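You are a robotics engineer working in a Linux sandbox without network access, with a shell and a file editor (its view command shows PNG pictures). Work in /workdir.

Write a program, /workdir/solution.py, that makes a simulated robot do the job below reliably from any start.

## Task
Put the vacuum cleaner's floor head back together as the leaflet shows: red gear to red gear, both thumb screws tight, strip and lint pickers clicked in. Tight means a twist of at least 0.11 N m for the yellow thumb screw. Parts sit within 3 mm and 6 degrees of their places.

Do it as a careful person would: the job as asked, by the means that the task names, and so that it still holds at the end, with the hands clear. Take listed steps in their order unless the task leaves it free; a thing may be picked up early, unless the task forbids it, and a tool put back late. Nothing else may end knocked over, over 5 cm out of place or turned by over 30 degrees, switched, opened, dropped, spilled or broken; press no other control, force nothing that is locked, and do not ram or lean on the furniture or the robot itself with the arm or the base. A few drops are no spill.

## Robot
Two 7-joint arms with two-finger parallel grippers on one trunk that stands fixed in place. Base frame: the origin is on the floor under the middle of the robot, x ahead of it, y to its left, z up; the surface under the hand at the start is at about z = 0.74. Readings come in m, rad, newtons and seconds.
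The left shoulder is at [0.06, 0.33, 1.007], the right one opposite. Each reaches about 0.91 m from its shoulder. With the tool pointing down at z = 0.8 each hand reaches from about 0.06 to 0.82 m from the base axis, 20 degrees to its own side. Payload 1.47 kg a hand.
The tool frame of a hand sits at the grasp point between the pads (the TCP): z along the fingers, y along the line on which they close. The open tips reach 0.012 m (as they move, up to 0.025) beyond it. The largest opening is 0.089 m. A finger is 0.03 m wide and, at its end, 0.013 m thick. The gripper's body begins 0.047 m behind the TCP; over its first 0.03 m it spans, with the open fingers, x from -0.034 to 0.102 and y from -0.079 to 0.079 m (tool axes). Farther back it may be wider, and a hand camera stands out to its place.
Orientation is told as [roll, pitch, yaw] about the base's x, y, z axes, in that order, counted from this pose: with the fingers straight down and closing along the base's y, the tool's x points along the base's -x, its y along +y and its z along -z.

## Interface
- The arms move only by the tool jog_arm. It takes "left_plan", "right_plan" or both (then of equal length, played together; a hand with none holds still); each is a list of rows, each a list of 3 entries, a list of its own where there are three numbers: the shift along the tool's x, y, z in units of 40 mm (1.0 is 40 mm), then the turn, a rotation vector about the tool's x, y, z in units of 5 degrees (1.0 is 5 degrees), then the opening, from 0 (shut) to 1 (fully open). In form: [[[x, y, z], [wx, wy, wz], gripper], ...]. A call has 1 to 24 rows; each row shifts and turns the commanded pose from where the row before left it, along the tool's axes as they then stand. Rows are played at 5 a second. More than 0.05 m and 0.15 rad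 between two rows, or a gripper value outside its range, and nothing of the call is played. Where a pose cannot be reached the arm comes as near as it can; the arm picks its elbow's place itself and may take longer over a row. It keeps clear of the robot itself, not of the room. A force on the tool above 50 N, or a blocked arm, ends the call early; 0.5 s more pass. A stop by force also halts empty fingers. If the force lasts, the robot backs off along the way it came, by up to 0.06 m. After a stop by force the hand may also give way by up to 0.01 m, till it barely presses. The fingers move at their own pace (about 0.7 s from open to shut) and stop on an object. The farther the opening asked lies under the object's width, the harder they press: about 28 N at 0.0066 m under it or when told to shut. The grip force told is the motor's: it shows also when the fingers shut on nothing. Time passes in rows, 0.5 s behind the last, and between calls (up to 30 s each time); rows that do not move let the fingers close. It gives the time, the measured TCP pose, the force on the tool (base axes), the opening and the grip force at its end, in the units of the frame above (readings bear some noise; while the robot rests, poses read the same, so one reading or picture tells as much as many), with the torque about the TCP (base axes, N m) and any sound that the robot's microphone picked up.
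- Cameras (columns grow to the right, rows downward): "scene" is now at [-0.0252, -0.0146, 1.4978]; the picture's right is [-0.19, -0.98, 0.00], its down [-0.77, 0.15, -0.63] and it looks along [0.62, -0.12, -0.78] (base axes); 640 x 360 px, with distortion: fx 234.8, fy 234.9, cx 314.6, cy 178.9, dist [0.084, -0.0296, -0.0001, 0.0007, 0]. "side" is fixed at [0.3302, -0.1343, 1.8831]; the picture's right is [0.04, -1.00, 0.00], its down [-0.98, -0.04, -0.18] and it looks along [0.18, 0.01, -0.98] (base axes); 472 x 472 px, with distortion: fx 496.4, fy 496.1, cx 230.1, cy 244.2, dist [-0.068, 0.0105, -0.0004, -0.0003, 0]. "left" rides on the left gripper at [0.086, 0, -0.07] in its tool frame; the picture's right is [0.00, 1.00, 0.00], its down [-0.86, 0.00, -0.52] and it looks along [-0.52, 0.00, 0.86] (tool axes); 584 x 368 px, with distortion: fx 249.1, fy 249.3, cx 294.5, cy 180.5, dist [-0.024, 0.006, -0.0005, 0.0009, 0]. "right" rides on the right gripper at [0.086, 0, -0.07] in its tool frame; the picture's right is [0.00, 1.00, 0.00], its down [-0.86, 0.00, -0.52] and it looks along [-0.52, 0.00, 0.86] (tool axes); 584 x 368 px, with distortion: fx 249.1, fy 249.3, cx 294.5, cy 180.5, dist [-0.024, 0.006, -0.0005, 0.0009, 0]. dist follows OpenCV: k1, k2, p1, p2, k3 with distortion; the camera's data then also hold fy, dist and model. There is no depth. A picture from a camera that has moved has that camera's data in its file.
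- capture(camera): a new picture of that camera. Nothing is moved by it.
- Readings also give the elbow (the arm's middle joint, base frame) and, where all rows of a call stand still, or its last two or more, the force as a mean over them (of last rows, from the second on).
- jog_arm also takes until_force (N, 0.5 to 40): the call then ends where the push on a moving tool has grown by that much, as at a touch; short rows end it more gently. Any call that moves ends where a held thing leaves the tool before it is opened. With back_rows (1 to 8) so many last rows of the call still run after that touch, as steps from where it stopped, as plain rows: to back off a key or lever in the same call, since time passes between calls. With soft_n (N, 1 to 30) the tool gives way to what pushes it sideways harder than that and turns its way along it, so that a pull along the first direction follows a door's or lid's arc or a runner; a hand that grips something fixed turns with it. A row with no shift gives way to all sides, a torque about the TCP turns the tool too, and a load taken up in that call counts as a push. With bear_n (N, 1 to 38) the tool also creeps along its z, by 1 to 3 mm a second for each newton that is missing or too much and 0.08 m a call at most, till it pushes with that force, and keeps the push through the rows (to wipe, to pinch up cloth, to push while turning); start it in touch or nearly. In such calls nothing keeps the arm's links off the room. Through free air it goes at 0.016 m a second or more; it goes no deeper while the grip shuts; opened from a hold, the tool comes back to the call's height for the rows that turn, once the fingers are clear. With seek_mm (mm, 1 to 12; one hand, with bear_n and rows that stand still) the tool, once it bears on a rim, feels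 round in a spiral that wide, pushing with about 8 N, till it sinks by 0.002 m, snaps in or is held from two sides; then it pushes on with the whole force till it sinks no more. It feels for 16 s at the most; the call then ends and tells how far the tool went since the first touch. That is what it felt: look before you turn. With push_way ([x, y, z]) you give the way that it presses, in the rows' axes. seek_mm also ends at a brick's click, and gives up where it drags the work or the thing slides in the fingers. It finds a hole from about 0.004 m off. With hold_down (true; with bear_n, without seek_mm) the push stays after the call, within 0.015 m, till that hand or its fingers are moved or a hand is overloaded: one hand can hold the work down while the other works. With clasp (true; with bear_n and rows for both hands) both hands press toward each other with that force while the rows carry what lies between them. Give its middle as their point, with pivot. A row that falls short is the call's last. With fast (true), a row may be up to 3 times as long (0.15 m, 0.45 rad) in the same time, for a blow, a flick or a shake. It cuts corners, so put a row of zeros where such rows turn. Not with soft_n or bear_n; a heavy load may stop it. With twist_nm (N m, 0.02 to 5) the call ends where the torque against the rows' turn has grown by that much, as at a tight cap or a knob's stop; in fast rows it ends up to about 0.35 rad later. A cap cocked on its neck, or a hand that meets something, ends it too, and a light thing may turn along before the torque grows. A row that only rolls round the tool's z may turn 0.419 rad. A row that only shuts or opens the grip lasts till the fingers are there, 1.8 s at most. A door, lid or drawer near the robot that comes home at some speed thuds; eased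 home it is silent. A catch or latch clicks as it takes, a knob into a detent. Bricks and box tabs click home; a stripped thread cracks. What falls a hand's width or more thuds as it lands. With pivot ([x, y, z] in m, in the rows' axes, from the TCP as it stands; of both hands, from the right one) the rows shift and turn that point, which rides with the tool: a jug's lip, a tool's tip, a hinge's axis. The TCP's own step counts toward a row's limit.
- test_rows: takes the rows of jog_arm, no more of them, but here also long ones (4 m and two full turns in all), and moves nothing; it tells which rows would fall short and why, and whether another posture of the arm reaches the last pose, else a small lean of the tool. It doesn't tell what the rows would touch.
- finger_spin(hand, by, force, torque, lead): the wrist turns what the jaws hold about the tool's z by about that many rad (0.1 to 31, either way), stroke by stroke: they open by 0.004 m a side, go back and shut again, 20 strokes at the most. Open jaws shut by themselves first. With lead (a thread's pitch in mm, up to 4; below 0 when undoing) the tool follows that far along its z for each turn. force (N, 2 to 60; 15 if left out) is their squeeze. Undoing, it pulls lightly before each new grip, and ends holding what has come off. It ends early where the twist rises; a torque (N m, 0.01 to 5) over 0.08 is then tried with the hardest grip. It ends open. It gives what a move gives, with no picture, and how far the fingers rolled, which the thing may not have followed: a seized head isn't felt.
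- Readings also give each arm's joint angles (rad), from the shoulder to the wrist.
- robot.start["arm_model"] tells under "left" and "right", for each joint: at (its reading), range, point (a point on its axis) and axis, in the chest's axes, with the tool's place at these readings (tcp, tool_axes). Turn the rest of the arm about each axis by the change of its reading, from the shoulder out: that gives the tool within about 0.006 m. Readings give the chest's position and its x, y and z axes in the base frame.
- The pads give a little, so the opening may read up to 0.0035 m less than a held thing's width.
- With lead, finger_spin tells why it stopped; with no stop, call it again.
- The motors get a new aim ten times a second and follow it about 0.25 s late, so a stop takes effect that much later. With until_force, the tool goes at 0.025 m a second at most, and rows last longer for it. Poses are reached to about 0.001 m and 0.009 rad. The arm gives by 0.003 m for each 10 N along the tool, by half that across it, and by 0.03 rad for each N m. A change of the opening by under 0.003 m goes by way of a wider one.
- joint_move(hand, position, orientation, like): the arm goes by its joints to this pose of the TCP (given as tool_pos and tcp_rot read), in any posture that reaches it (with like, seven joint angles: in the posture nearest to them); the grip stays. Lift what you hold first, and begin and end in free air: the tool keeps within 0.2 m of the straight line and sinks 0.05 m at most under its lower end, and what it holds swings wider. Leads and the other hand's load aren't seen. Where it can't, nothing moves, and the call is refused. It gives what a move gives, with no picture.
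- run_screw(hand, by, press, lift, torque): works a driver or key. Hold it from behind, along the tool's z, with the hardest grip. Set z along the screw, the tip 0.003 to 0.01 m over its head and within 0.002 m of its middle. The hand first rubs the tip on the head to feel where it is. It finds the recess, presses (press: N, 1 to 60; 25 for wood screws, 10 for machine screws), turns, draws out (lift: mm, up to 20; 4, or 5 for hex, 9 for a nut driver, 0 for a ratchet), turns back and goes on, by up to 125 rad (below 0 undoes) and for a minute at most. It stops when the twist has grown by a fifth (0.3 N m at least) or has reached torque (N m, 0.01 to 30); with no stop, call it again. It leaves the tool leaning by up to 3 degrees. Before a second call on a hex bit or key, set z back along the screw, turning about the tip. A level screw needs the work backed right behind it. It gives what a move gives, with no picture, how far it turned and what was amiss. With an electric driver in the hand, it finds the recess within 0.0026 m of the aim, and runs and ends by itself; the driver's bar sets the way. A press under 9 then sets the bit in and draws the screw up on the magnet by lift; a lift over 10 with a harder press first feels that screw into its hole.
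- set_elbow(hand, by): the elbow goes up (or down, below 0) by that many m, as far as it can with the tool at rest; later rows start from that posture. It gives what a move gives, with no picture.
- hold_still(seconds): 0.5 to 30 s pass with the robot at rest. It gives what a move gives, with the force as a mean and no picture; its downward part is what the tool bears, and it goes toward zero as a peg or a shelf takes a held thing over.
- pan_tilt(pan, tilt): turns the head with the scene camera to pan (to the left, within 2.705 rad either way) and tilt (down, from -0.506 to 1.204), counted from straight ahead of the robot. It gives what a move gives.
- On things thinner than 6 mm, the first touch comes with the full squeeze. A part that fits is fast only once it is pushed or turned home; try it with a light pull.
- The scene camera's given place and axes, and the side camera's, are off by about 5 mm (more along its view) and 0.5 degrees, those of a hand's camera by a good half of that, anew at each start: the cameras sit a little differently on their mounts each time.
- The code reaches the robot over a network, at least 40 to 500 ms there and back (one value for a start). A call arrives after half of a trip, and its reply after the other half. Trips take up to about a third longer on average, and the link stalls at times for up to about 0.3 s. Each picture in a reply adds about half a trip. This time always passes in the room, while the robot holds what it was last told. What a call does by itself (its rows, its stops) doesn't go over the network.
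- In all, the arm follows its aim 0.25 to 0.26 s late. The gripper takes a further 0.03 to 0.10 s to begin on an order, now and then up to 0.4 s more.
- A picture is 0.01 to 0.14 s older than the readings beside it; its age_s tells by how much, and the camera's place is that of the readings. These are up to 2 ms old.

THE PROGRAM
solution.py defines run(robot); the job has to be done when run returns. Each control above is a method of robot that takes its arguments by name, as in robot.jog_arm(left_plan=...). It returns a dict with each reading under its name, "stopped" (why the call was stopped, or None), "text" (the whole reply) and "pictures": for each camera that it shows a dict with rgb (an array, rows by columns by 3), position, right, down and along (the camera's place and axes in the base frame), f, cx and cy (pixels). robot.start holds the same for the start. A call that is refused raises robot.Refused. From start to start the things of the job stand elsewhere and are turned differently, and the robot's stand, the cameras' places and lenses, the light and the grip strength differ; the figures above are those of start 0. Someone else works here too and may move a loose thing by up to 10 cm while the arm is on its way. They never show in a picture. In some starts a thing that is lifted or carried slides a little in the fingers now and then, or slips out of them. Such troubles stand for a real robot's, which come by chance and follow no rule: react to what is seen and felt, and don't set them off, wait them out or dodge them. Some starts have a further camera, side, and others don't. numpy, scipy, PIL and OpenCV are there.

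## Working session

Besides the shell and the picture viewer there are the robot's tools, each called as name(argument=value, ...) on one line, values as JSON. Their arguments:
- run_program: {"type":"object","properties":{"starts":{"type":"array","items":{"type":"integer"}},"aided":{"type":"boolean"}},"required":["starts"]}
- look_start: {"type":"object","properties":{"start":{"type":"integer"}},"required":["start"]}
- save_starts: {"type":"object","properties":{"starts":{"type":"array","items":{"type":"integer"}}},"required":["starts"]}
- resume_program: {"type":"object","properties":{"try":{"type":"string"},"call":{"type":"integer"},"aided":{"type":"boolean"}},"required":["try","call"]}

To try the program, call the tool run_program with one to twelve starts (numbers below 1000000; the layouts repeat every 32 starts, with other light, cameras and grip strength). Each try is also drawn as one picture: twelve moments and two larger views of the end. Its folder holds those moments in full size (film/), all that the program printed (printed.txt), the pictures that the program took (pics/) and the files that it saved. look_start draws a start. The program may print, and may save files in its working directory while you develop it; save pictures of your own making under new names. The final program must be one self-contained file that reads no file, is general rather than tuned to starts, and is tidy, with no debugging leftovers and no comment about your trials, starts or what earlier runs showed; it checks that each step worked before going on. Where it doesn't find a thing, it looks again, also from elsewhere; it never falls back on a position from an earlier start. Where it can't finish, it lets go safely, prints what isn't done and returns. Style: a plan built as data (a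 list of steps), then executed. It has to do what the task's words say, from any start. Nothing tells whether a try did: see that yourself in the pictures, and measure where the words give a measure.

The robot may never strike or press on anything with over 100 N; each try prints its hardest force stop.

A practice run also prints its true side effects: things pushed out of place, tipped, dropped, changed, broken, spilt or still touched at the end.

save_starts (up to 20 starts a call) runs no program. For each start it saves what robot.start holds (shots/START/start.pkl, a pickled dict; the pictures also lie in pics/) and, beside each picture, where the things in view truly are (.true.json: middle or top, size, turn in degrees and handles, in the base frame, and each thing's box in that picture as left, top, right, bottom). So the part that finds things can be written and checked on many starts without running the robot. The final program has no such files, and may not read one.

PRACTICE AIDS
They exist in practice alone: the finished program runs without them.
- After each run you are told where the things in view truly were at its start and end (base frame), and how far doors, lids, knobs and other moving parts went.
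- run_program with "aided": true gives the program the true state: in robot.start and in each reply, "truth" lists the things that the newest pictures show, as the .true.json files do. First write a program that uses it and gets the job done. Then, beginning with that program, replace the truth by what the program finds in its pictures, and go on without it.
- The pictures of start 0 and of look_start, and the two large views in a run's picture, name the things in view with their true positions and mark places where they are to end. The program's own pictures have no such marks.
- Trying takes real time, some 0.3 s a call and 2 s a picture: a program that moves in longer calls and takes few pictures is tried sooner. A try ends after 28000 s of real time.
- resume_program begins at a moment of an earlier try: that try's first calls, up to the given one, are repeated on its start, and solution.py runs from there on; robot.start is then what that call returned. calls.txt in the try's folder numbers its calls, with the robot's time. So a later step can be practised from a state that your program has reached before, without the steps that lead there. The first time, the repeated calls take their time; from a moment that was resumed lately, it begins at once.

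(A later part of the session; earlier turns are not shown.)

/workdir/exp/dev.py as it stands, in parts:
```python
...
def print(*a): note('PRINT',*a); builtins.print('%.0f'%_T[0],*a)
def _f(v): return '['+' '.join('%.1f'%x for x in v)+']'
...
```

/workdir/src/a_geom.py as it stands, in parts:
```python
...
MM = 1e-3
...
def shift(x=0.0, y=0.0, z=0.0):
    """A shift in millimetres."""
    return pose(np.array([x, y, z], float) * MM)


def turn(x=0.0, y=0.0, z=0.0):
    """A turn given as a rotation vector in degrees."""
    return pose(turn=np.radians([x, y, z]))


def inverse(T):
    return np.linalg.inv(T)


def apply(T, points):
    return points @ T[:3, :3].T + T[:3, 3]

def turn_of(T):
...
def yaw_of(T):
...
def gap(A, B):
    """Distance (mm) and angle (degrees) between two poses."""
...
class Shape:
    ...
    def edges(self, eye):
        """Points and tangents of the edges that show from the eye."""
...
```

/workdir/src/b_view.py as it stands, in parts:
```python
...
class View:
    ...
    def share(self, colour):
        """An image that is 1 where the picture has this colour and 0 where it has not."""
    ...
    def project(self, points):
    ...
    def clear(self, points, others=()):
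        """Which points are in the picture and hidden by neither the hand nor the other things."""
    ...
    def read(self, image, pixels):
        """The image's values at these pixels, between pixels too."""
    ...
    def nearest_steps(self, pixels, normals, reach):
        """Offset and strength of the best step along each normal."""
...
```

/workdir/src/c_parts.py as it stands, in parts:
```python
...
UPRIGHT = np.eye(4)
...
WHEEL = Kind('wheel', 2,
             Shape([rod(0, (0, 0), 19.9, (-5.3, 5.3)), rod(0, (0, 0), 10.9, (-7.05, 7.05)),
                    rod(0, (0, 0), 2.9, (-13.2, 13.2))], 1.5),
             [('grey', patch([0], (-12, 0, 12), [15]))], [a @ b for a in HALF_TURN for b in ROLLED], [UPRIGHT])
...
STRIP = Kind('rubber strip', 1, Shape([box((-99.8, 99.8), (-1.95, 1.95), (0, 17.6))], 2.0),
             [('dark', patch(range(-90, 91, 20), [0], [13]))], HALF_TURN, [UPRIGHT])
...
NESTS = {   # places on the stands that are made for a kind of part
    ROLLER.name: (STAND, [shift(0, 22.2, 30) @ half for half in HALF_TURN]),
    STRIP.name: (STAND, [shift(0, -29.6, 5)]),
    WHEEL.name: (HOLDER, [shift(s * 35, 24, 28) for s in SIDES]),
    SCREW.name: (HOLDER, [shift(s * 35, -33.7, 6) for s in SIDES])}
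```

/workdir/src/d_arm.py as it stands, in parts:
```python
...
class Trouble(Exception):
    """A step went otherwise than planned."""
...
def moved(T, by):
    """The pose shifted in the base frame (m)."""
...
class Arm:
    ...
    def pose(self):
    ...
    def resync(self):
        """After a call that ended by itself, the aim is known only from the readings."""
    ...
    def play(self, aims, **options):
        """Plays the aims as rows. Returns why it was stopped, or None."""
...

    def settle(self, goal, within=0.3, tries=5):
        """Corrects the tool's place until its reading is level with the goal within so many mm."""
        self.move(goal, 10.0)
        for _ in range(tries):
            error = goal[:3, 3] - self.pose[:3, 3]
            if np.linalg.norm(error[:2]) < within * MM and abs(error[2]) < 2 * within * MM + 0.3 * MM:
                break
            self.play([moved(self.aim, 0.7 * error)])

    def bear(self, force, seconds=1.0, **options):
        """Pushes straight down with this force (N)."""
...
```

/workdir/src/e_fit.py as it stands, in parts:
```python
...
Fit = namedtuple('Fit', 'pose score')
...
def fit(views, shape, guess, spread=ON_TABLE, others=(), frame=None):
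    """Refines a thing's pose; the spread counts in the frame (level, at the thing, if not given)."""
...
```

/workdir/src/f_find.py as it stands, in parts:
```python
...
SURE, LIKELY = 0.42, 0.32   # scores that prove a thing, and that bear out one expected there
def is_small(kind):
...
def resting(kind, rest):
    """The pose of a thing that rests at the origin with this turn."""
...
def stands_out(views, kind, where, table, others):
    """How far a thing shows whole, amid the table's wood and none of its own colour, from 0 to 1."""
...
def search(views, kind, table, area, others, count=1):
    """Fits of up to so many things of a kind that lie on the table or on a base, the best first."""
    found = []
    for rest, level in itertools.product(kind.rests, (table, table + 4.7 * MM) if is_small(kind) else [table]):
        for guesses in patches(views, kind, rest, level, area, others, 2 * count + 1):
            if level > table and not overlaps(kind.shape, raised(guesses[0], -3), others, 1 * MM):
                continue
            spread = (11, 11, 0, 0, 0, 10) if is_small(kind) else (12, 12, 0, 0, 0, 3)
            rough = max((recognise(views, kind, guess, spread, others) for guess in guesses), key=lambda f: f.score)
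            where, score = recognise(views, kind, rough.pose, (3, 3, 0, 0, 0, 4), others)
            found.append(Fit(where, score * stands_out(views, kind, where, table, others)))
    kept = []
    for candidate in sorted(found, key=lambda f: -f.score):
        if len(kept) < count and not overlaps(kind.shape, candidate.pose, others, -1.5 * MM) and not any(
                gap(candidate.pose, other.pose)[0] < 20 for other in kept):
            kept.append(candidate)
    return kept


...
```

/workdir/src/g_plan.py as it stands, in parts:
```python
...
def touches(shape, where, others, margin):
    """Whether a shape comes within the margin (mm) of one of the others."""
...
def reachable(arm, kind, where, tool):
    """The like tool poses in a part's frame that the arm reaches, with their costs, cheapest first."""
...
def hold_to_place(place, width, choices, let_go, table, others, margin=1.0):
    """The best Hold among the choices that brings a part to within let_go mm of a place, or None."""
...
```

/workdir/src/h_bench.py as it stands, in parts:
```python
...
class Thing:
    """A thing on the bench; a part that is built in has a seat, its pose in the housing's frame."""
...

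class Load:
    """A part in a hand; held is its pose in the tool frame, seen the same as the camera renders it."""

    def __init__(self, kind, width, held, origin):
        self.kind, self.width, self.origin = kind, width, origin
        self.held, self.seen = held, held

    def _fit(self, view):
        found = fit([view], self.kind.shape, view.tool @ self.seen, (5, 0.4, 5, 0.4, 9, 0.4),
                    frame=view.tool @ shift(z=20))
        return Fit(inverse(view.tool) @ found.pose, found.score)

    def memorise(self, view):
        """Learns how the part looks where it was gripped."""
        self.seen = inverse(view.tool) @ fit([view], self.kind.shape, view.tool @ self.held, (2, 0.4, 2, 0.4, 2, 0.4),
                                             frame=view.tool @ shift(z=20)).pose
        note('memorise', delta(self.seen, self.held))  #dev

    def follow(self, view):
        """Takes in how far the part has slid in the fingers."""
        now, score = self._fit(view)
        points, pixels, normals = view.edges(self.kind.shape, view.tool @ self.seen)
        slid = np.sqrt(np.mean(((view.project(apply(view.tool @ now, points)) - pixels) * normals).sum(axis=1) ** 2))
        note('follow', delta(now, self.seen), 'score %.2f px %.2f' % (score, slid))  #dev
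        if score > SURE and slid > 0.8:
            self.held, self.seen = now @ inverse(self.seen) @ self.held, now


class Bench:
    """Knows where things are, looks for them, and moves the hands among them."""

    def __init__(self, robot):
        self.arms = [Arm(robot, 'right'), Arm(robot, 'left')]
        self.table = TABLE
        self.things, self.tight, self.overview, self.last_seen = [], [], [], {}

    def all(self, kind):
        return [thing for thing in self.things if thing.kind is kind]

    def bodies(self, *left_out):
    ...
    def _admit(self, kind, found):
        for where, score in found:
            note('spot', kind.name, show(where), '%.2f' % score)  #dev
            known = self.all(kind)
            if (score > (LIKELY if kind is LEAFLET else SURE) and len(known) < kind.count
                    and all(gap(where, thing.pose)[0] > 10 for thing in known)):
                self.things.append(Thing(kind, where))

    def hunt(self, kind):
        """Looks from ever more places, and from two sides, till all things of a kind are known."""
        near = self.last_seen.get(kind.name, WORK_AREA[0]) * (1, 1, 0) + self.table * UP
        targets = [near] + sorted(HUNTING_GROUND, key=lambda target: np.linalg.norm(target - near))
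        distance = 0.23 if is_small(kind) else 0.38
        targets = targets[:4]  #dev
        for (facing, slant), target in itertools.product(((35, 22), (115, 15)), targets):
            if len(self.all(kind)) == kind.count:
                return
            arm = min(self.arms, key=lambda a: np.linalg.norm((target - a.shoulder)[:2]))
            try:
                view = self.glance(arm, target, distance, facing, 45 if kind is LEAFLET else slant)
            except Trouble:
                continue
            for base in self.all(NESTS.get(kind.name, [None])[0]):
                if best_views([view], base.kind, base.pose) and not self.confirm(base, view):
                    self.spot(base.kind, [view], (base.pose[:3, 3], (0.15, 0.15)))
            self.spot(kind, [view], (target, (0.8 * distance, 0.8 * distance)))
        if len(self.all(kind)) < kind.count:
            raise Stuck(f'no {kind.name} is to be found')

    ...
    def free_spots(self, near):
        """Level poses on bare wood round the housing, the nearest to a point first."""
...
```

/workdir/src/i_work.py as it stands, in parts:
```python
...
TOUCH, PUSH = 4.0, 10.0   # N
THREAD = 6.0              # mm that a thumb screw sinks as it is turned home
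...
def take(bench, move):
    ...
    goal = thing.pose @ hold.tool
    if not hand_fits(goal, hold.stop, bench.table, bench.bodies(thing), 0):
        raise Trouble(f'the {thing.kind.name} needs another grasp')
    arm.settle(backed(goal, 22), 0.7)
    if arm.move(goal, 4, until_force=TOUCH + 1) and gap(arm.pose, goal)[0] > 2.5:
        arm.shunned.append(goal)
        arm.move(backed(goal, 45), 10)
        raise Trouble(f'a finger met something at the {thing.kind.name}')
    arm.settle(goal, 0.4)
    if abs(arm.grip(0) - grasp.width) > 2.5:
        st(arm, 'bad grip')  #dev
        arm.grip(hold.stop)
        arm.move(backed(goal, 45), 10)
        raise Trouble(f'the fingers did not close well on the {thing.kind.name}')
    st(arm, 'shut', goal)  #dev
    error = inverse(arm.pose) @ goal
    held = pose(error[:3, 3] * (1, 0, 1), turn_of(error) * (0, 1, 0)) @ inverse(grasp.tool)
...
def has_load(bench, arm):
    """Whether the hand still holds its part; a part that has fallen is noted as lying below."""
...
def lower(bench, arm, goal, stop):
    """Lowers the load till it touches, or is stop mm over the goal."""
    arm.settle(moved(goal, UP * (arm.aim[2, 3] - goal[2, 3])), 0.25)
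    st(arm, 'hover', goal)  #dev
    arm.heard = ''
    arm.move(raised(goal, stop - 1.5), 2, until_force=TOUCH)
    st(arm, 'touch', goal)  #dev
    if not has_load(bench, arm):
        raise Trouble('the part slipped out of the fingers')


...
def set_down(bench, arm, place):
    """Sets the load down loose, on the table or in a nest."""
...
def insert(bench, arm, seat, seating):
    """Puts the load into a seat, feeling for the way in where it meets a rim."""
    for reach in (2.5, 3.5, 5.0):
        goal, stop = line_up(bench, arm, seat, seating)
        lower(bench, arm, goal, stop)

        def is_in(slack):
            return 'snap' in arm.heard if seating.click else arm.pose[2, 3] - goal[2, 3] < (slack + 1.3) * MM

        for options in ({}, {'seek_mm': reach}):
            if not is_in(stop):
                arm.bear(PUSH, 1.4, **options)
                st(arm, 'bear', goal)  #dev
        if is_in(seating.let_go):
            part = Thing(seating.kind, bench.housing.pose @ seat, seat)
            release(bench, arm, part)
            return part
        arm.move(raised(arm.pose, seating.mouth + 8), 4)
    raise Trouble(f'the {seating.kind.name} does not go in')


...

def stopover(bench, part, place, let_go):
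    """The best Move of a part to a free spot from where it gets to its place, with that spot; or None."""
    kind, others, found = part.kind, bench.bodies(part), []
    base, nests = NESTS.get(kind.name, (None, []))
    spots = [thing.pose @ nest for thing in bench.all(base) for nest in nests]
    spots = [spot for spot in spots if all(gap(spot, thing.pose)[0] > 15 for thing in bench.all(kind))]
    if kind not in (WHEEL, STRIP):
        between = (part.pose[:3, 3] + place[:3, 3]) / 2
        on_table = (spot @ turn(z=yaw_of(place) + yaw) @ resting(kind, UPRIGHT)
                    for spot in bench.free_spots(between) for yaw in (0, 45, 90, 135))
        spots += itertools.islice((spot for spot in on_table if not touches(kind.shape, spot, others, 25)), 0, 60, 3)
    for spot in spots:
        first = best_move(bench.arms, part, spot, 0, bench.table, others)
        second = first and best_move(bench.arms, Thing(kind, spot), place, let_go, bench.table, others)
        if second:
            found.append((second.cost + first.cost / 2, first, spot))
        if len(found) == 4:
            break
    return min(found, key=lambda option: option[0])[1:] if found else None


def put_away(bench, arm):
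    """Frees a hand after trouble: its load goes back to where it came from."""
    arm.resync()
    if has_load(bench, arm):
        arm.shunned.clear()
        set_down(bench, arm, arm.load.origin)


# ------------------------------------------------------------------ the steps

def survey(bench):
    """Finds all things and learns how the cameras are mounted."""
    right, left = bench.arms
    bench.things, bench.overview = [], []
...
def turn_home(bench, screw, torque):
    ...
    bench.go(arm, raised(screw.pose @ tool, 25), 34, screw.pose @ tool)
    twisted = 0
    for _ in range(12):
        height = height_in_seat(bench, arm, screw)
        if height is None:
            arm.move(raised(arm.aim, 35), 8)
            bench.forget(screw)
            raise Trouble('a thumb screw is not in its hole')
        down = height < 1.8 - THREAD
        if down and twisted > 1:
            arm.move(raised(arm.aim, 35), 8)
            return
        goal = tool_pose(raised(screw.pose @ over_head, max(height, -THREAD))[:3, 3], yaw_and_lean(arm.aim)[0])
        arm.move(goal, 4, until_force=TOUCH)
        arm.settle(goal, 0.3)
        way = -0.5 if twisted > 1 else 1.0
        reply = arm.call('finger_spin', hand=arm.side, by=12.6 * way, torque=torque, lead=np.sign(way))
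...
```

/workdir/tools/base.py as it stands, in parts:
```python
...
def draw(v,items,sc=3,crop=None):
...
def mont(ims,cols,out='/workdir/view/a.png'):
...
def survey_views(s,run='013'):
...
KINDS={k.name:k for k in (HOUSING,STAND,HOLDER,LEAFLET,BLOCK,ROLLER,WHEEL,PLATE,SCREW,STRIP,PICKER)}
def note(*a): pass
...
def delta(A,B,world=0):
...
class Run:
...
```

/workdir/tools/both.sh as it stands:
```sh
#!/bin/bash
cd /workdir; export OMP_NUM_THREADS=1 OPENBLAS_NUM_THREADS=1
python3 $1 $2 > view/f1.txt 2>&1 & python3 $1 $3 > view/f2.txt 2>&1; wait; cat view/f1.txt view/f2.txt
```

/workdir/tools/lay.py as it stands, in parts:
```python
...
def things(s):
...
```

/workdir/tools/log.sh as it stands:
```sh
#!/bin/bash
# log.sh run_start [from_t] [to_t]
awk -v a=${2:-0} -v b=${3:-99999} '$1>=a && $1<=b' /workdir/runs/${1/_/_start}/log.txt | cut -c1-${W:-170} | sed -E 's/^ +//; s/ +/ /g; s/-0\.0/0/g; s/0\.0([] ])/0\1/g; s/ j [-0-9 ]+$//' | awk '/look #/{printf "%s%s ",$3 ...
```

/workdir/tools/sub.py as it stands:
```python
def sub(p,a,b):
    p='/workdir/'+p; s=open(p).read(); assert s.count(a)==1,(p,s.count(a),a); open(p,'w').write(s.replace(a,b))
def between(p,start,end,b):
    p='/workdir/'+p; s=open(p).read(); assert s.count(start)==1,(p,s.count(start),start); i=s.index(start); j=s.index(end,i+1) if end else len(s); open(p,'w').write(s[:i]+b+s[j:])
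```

```bash
cd /workdir && python3 - <<'E'
exec(open('/workdir/tools/sub.py').read())
between('src/f_find.py','def stands_out','def search(','''def stands_out(views, kind, where, table, others):
    """How far a thing shows amid the table's wood, and whole if it is small, from 0 to 1."""
    angles = np.radians(np.arange(0, 360, 15))
    ways = np.c_[np.cos(angles), np.sin(angles), 0 * angles]
    points = apply(where, kind.shape.points)
    around = points[(points @ ways.T).argmax(axis=0)] + 12 * MM * ways
    around[:, 2] = table
    hiding = [(kind.shape, where), *others]
    wood = np.concatenate([np.ones(3)] + [view.read(view.share('wood'), view.project(around[view.clear(around, hiding)]))
                                          for view in views]).mean()
    whole = max(view.clear(points, others).mean() for view in views) if is_small(kind) else 1.0
    return float(min(wood / 0.7, 1) * min(whole / 0.7, 1))


''')
E
tools/both.sh tools/t_find.py "1 11" "7"; cat > /tmp/s.py <<'E'
exec(open('/workdir/tools/base.py').read())
ims=[]
for s in (7,1):
    V,T=survey_views(s); ims+=[draw(v,[],.9) for v in V]
mont(ims,3)
E
python3 /tmp/s.py
```

```text
1 housing 0.75 0.26!60,180; leaflet 0.50; plate 0.69 0.47!70,0; stand 0.56 0.29!74,0; holder 0.55; roller 0.72; strip 0.55; wheel 0.63 0.61; screw 0.83 0.72; picker 0.75 0.00!68,44; block 0.65 0.60 0.25!305,43;
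11 housing 0.77 0.18!68,0; leaflet 0.53!4,1[0.001 0.004]; plate 0.76 0.50!91,0; stand 0.55 0.22!329,3; holder 0.54; roller 0.83; strip 0.48!4,0; wheel 0.80 0.67; screw 0.71 0.52; picker 0.69 0.52; block 0.72 0.70 0.39!665,58;
7 housing 0.79 0.17!68,0; leaflet 0.56!4,1[0.002 0.003]; plate 0.71 0.29!90,0; stand 0.74 0.43!80,180; holder 0.63; roller 0.36!10,0 0.16!509,1; strip 0.65; wheel 0.76 0.60; screw 0.83 0.72; picker 0.65 0.56; block 0.69 0.40!876,66 0.35!902,68;
```

View /workdir/view/a.png

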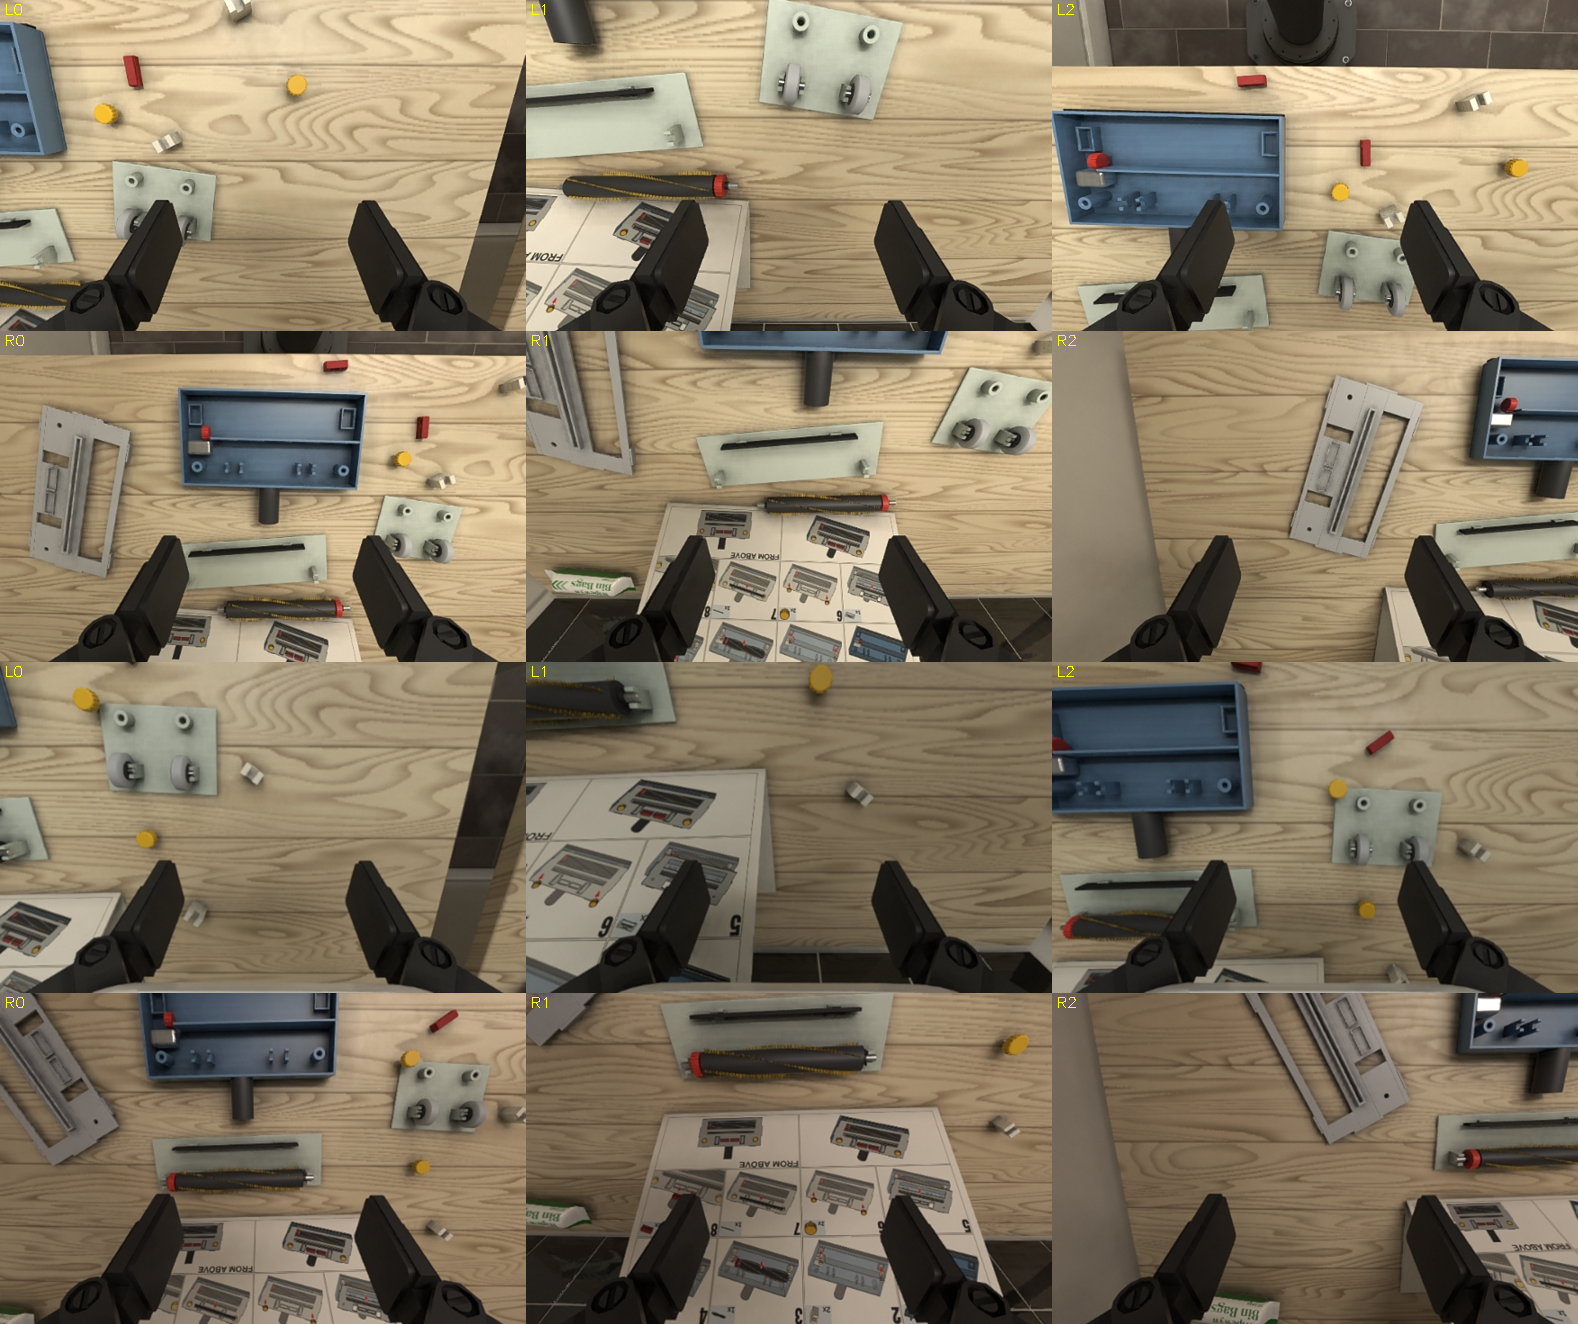

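```bash
cd /workdir && cat > tools/t_follow.py <<'E'
exec(open('/workdir/tools/base.py').read())
def steps_of(v,shape,T):
    pts,px,nr=v.edges(shape,v.tool@T); off,st=v.nearest_steps(px,nr,1.8); return pts,px+off[:,None]*nr,nr,st
for a in sys.argv[1:]:
    R=Run(a.replace('_','_start')); ld=None; out=[]
    for i,d in enumerate(R.L):
        if not d['load']: ld=None; continue
        v=R[i]; k=KINDS[d['load'][0]]
        if ld is None:
            ld=Load(k,0,d['load'][1],None); ld.memorise(v); print('\n',v.name,k.name[-6:],end=': ')
            pts,px,nr,st=steps_of(v,k.shape,ld.seen); g=st>0.08; px,nr=px[g],nr[g]; continue
        now,sc=ld._fit(v)
        s0=fit([v],k.shape,v.tool@ld.seen,(.03,.03,.03,.03,.03,.03),frame=v.tool@shift(z=20)).score
        off,st=v.nearest_steps(px,nr,2.5); w=st>0.04
        dd=shift(z=-20)@now@inverse(ld.seen)@shift(z=20)
        print('[%.1f %.1f %.1f] %.2f/%.2f med %.2f same %.2f |'%(dd[0,3]*1e3,dd[2,3]*1e3,np.degrees(turn_of(dd))[1],sc,s0,np.median(abs(off[w])),np.mean(w&(abs(off)<.6))),end=' ')
E
tools/both.sh tools/t_follow.py "017_0 017_3" "017_2"
```

```text
 017_0#13l  block: [-0.5 0.4 0.5] 0.80/0.76 med 0.22 same 0.87 | [0.1 -0.3 1.0] 0.77/0.70 med 0.25 same 0.76 | 
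 017_0#18r  block: 
 017_0#21r  block: [-1.5 1.9 0.3] 0.78/0.68 med 0.16 same 0.90 | 
 017_0#24r  block: [-0.6 0.5 0.9] 0.72/0.69 med 0.12 same 0.88 | [-0.5 0.3 0.8] 0.73/0.72 med 0.07 same 0.89 | 
 017_0#29r roller: [0.2 -1.6 1.5] 0.59/0.45 med 0.78 same 0.40 | [0.2 -1.1 1.8] 0.58/0.49 med 0.69 same 0.42 | 
 017_0#34l wheel: [0.2 -0.4 0.1] 0.51/0.50 med 0.12 same 0.91 | [0.1 -0.1 0.1] 0.52/0.52 med 0.11 same 0.91 | 
 017_0#39l wheel: [0.4 -0.6 0.3] 0.49/0.49 med 0.19 same 0.89 | [0.4 -0.5 0.3] 0.50/0.49 med 0.15 same 0.88 | 
 017_0#46r  plate: [0.1 -0.1 -0.1] 0.74/0.72 med 0.14 same 0.89 | [0.1 -0.1 -0.1] 0.74/0.72 med 0.13 same 0.90 | 
 017_0#51l  screw: [-1.5 1.9 -2.5] 0.71/0.57 med 0.23 same 0.71 | [-1.9 2.1 -2.1] 0.74/0.58 med 0.14 same 0.81 | 
 017_0#56l  screw: [-0.7 0.6 7.2] 0.54/0.60 med 0.23 same 0.74 | 
 017_3#16l  block: [-0.4 0.7 -0.7] 0.70/0.67 med 0.25 same 0.75 | [0.8 -0.6 -0.7] 0.65/0.64 med 0.31 same 0.69 | 
 017_3#21r  block: [-0.2 0.0 0.7] 0.69/0.68 med 0.21 same 0.68 | [-0.1 -0.1 0.7] 0.68/0.66 med 0.28 same 0.68 | 
 017_3#26r roller: [0.4 -1.2 0.1] 0.61/0.54 med 0.28 same 0.75 | [0.5 -1.3 0.2] 0.59/0.54 med 0.31 same 0.75 | 
 017_3#31l wheel: [-0.1 0.2 -0.1] 0.57/0.57 med 0.06 same 0.95 | [0.1 -0.1 0.0] 0.59/0.58 med 0.05 same 0.95 | 
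 017_3#36r wheel: [0.6 -1.0 0.4] 0.50/0.49 med 0.17 same 0.72 | [0.3 -0.6 0.2] 0.55/0.55 med 0.14 same 0.73 | 
 017_3#41r  plate: [0.0 -0.1 -0.1] 0.73/0.72 med 0.26 same 0.80 | [0.0 -0.1 -0.1] 0.73/0.72 med 0.28 same 0.78 | 
 017_3#46r  screw: [-0.2 0.9 -2.2] 0.67/0.48 med 0.57 same 0.52 | [-0.2 0.8 -2.1] 0.64/0.47 med 0.53 same 0.59 | 
 017_3#51l  screw: [-0.3 0.3 1.1] 0.73/0.69 med 0.16 same 0.85 | [-0.4 0.4 1.3] 0.71/0.68 med 0.12 same 0.85 | 
 017_2#13r  block: [0.1 -0.3 0.3] 0.73/0.72 med 0.21 same 0.79 | [0.5 -0.7 0.3] 0.71/0.69 med 0.36 same 0.72 | 
 017_2#18l  block: [-0.1 -0.1 3.4] 0.58/0.56 med 0.10 same 0.70 | [-0.3 0.0 1.0] 0.57/0.57 med 0.16 same 0.85 | 
 017_2#23r roller: [0.2 -1.0 0.8] 0.58/0.54 med 0.18 same 0.81 | [0.0 -0.1 0.3] 0.54/0.54 med 0.19 same 0.83 | 
 017_2#28l wheel: [1.0 -1.9 0.6] 0.51/0.50 med 0.18 same 0.83 | [0.5 -0.9 0.4] 0.59/0.57 med 0.17 same 0.83 | 
 017_2#33l wheel: [0.7 -1.1 0.4] 0.53/0.51 med 0.22 same 0.78 | [0.4 -0.7 0.2] 0.53/0.53 med 0.19 same 0.78 | 
 017_2#38r  plate: [0.0 -0.0 -0.0] 0.71/0.67 med 0.33 same 0.75 | [0.1 -0.0 -0.1] 0.70/0.65 med 0.33 same 0.70 | 
 017_2#43l  screw: [-1.9 2.3 -4.2] 0.70/0.58 med 0.33 same 0.71 | [-1.5 1.6 -2.2] 0.76/0.65 med 0.27 same 0.72 | 
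 017_2#48r  screw: [-1.3 1.5 -2.2] 0.68/0.58 med 0.24 same 0.76 | [-1.0 1.1 -1.2] 0.68/0.59 med 0.26 same 0.77 | 
```

```bash
cd /workdir && python3 - <<'E'
exec(open('/workdir/tools/sub.py').read())
between('src/h_bench.py','class Load:','class Bench:','''class Load:
    """A part in a hand; held is its pose in the tool frame, seen the same as the camera renders it."""

    def __init__(self, kind, width, held, origin):
        self.kind, self.width, self.origin = kind, width, origin
        self.held, self.seen, self.marks = held, held, None

    def _fit(self, view, reach, swing):
        found = fit([view], self.kind.shape, view.tool @ self.seen, (reach, 0.4, reach, 0.4, swing, 0.4),
                    frame=view.tool @ shift(z=20))
        return Fit(inverse(view.tool) @ found.pose, found.score)

    def _support(self, view, seen):
        """How many of the edges in memory show where this pose puts them, from 0 to 1."""
        points, normals, offsets = self.marks
        pixels = view.project(apply(view.tool @ seen, points)) + offsets[:, None] * normals
        misses, strength = view.nearest_steps(pixels, normals, 1.8)
        return np.mean((strength > 0.04) * np.exp(-(misses / 0.6) ** 2))

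    def memorise(self, view):
        """Learns how the part looks as it is held."""
        self.seen = self._fit(view, 2, 2).pose
        points, pixels, normals = view.edges(self.kind.shape, view.tool @ self.seen)
        offsets, strength = view.nearest_steps(pixels, normals, 1.8)
        strong = strength >= min(0.08, np.median(strength))
        self.marks = points[strong], normals[strong], offsets[strong]
        note('memorise', delta(self.seen, self.held))  #dev

    def follow(self, view):
        """Takes in how far the part has slid in the fingers."""
        now, score = self._fit(view, 5, 9)
        gain = self._support(view, now) - self._support(view, self.seen)
        note('follow', delta(now, self.seen), 'score %.2f gain %.2f of %.2f' % (score, gain, self._support(view, now)))  #dev
        if score > LIKELY and gain > 0.08:
            self.held, self.seen = now @ inverse(self.seen) @ self.held, now
            self.memorise(view)


''')
E
cat > tools/t_follow.py <<'E'
exec(open('/workdir/tools/base.py').read())
for a in sys.argv[1:]:
    R=Run(a.replace('_','_start')); ld=None; out=[]
    for i,d in enumerate(R.L):
        if not d['load']: ld=None; continue
        v=R[i]; k=KINDS[d['load'][0]]
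        if ld is None:
            ld=Load(k,0,d['load'][1],None); ld.memorise(v); print('\n',v.name,k.name[-6:],end=': '); continue
        now,sc=ld._fit(v,5,9)
        dd=shift(z=-20)@now@inverse(ld.seen)@shift(z=20)
        print('[%.1f %.1f %.1f] %.2f sup %.2f gain %.2f |'%(dd[0,3]*1e3,dd[2,3]*1e3,np.degrees(turn_of(dd))[1],sc,ld._support(v,now),ld._support(v,now)-ld._support(v,ld.seen)),end=' ')
E
tools/both.sh tools/t_follow.py "017_0 017_3" "017_2"
```

```text
 017_0#13l  block: [-0.5 0.4 0.5] 0.80 sup 0.75 gain -0.01 | [0.1 -0.3 1.0] 0.77 sup 0.73 gain 0.05 | 
 017_0#18r  block: 
 017_0#21r  block: [-1.5 1.9 0.3] 0.78 sup 0.70 gain -0.10 | 
 017_0#24r  block: [-0.6 0.5 0.9] 0.72 sup 0.81 gain -0.01 | [-0.5 0.3 0.8] 0.73 sup 0.84 gain -0.01 | 
 017_0#29r roller: [0.2 -1.6 1.5] 0.59 sup 0.54 gain 0.19 | [0.2 -1.1 1.8] 0.58 sup 0.53 gain 0.17 | 
 017_0#34l wheel: [0.2 -0.4 0.1] 0.51 sup 0.85 gain 0.01 | [0.1 -0.1 0.1] 0.52 sup 0.83 gain -0.01 | 
 017_0#39l wheel: [0.4 -0.6 0.3] 0.49 sup 0.80 gain 0.01 | [0.4 -0.5 0.3] 0.50 sup 0.82 gain 0.02 | 
 017_0#46r  plate: [0.1 -0.1 -0.1] 0.74 sup 0.82 gain -0.00 | [0.1 -0.1 -0.1] 0.74 sup 0.82 gain -0.00 | 
 017_0#51l  screw: [-1.5 1.9 -2.5] 0.71 sup 0.56 gain -0.09 | [-1.9 2.1 -2.1] 0.74 sup 0.54 gain -0.19 | 
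 017_0#56l  screw: [-0.7 0.6 7.2] 0.54 sup 0.48 gain -0.19 | 
 017_3#16l  block: [-0.4 0.7 -0.7] 0.70 sup 0.69 gain 0.01 | [0.8 -0.6 -0.7] 0.65 sup 0.68 gain 0.03 | 
 017_3#21r  block: [-0.2 0.0 0.7] 0.69 sup 0.64 gain -0.01 | [-0.1 -0.1 0.7] 0.68 sup 0.59 gain -0.02 | 
 017_3#26r roller: [0.4 -1.2 0.1] 0.61 sup 0.56 gain -0.10 | [0.5 -1.3 0.2] 0.59 sup 0.60 gain -0.05 | 
 017_3#31l wheel: [-0.1 0.2 -0.1] 0.57 sup 0.91 gain -0.00 | [0.1 -0.1 0.0] 0.59 sup 0.89 gain -0.01 | 
 017_3#36r wheel: [0.6 -1.0 0.4] 0.50 sup 0.72 gain 0.04 | [0.3 -0.6 0.2] 0.55 sup 0.69 gain 0.02 | 
 017_3#41r  plate: [0.0 -0.1 -0.1] 0.73 sup 0.74 gain 0.05 | [0.0 -0.1 -0.1] 0.73 sup 0.75 gain 0.07 | 
 017_3#46r  screw: [-0.2 0.9 -2.2] 0.67 sup 0.60 gain 0.16 | [-0.2 0.8 -2.1] 0.64 sup 0.63 gain 0.14 | 
 017_3#51l  screw: [-0.3 0.3 1.1] 0.73 sup 0.72 gain -0.06 | [-0.4 0.4 1.3] 0.71 sup 0.69 gain -0.09 | 
 017_2#13r  block: [0.1 -0.3 0.3] 0.73 sup 0.71 gain -0.01 | [0.5 -0.7 0.3] 0.71 sup 0.66 gain 0.03 | 
 017_2#18l  block: [-0.1 -0.1 3.4] 0.58 sup 0.58 gain -0.08 | [-0.3 0.0 1.0] 0.57 sup 0.76 gain -0.02 | 
 017_2#23r roller: [0.2 -1.0 0.8] 0.58 sup 0.48 gain -0.25 | [0.0 -0.1 0.3] 0.54 sup 0.60 gain -0.13 | 
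 017_2#28l wheel: [1.0 -1.9 0.6] 0.51 sup 0.33 gain -0.42 | [0.5 -0.9 0.4] 0.59 sup 0.49 gain -0.28 | 
 017_2#33l wheel: [0.7 -1.1 0.4] 0.53 sup 0.68 gain -0.01 | [0.4 -0.7 0.2] 0.53 sup 0.73 gain 0.04 | 
 017_2#38r  plate: [0.0 -0.0 -0.0] 0.71 sup 0.71 gain 0.09 | [0.1 -0.0 -0.1] 0.70 sup 0.69 gain 0.09 | 
 017_2#43l  screw: [-1.9 2.3 -4.2] 0.70 sup 0.50 gain -0.11 | [-1.5 1.6 -2.2] 0.76 sup 0.58 gain -0.09 | 
 017_2#48r  screw: [-1.3 1.5 -2.2] 0.68 sup 0.62 gain -0.08 | [-1.0 1.1 -1.2] 0.68 sup 0.59 gain -0.09 | 
```

```bash
cd /workdir && python3 - <<'E'
exec(open('/workdir/tools/sub.py').read())
between('src/i_work.py','        for options in ({}, {','        if is_in(seating.let_go):','''        for slack, options in ((stop, {}), (seating.let_go, {'seek_mm': reach})):
            if not is_in(slack):
                arm.bear(PUSH, 1.4, **options)
                st(arm, 'bear', goal)  #dev
''')
between('src/i_work.py','def stopover','    for spot in spots:','''def resting_places(bench, kind, near, yaw, others):
    """Poses in which a part can be left: in the free nests made for it, then on the table near a point."""
    base, nests = NESTS.get(kind.name, (None, []))
    spots = [thing.pose @ nest for thing in bench.all(base) for nest in nests]
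    spots = [spot for spot in spots if all(gap(spot, thing.pose)[0] > 15 for thing in bench.all(kind))]
    if kind not in (WHEEL, STRIP):
        on_table = (spot @ turn(z=yaw + more) @ resting(kind, UPRIGHT)
                    for spot in bench.free_spots(near) for more in (0, 45, 90, 135))
        spots += itertools.islice((spot for spot in on_table if not touches(kind.shape, spot, others, 25)), 0, 60, 3)
    return spots


def stopover(bench, part, place, let_go):
    """The best Move of a part to a free spot from where it gets to its place, with that spot; or None."""
    kind, others, found = part.kind, bench.bodies(part), []
    spots = resting_places(bench, kind, (part.pose[:3, 3] + place[:3, 3]) / 2, yaw_of(place), others)
''')
between('src/i_work.py','def put_away','# ------------------------------------------------------------------ the steps','''def put_away(bench, arm):
    """Frees a hand after trouble: its load is set down on a free spot."""
    arm.resync()
    if has_load(bench, arm):
        load, others = arm.load, bench.bodies()
        now = arm.pose @ load.held
        for spot in resting_places(bench, load.kind, now[:3, 3], yaw_of(now), others) + [load.origin]:
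            if hold_to_place(spot, load.width, reachable(arm, load.kind, spot, inverse(load.held)), 0, bench.table, others):
                return set_down(bench, arm, spot)
        raise Trouble(f'there is no place for the {load.kind.name}')


''')
sub('src/i_work.py',"height < 1.8 - THREAD","height < 2.5 - THREAD")
sub('src/i_work.py',"goal[2, 3])), 0.25)","goal[2, 3])), 0.4)")
sub('src/i_work.py',"arm.settle(goal, 0.4)","arm.settle(goal, 0.5)")
sub('src/d_arm.py',"def settle(self, goal, within=0.3, tries=5):","def settle(self, goal, within=0.3, tries=3):")
sub('src/d_arm.py',"            self.play([moved(self.aim, 0.7 * error)])\n","            self.play([moved(self.aim, 0.7 * error)])\n            note('      settle', _f(error * 1e3), _f((goal[:3, 3] - self.pose[:3, 3]) * 1e3))  #dev\n")
sub('src/f_find.py',"2 * count + 1)","2 * count + 4)")
sub('src/h_bench.py','''                self.things.append(Thing(kind, where))
''','''                self.things.append(Thing(kind, where))
            elif score > 0.25 and all(gap(where, thing.pose)[0] > 10 for thing in known):
                self.last_seen.setdefault(kind.name, where[:3, 3])
''')
sub('src/h_bench.py',"        targets = targets[:4]  #dev\n","        targets = targets[:4] if kind.name in self.last_seen else targets  #dev\n")
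sub('tools/log.sh',"| cut","| grep -v ' settle ' | cut")
E
./mk.sh
```

```text
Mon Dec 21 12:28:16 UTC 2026
```

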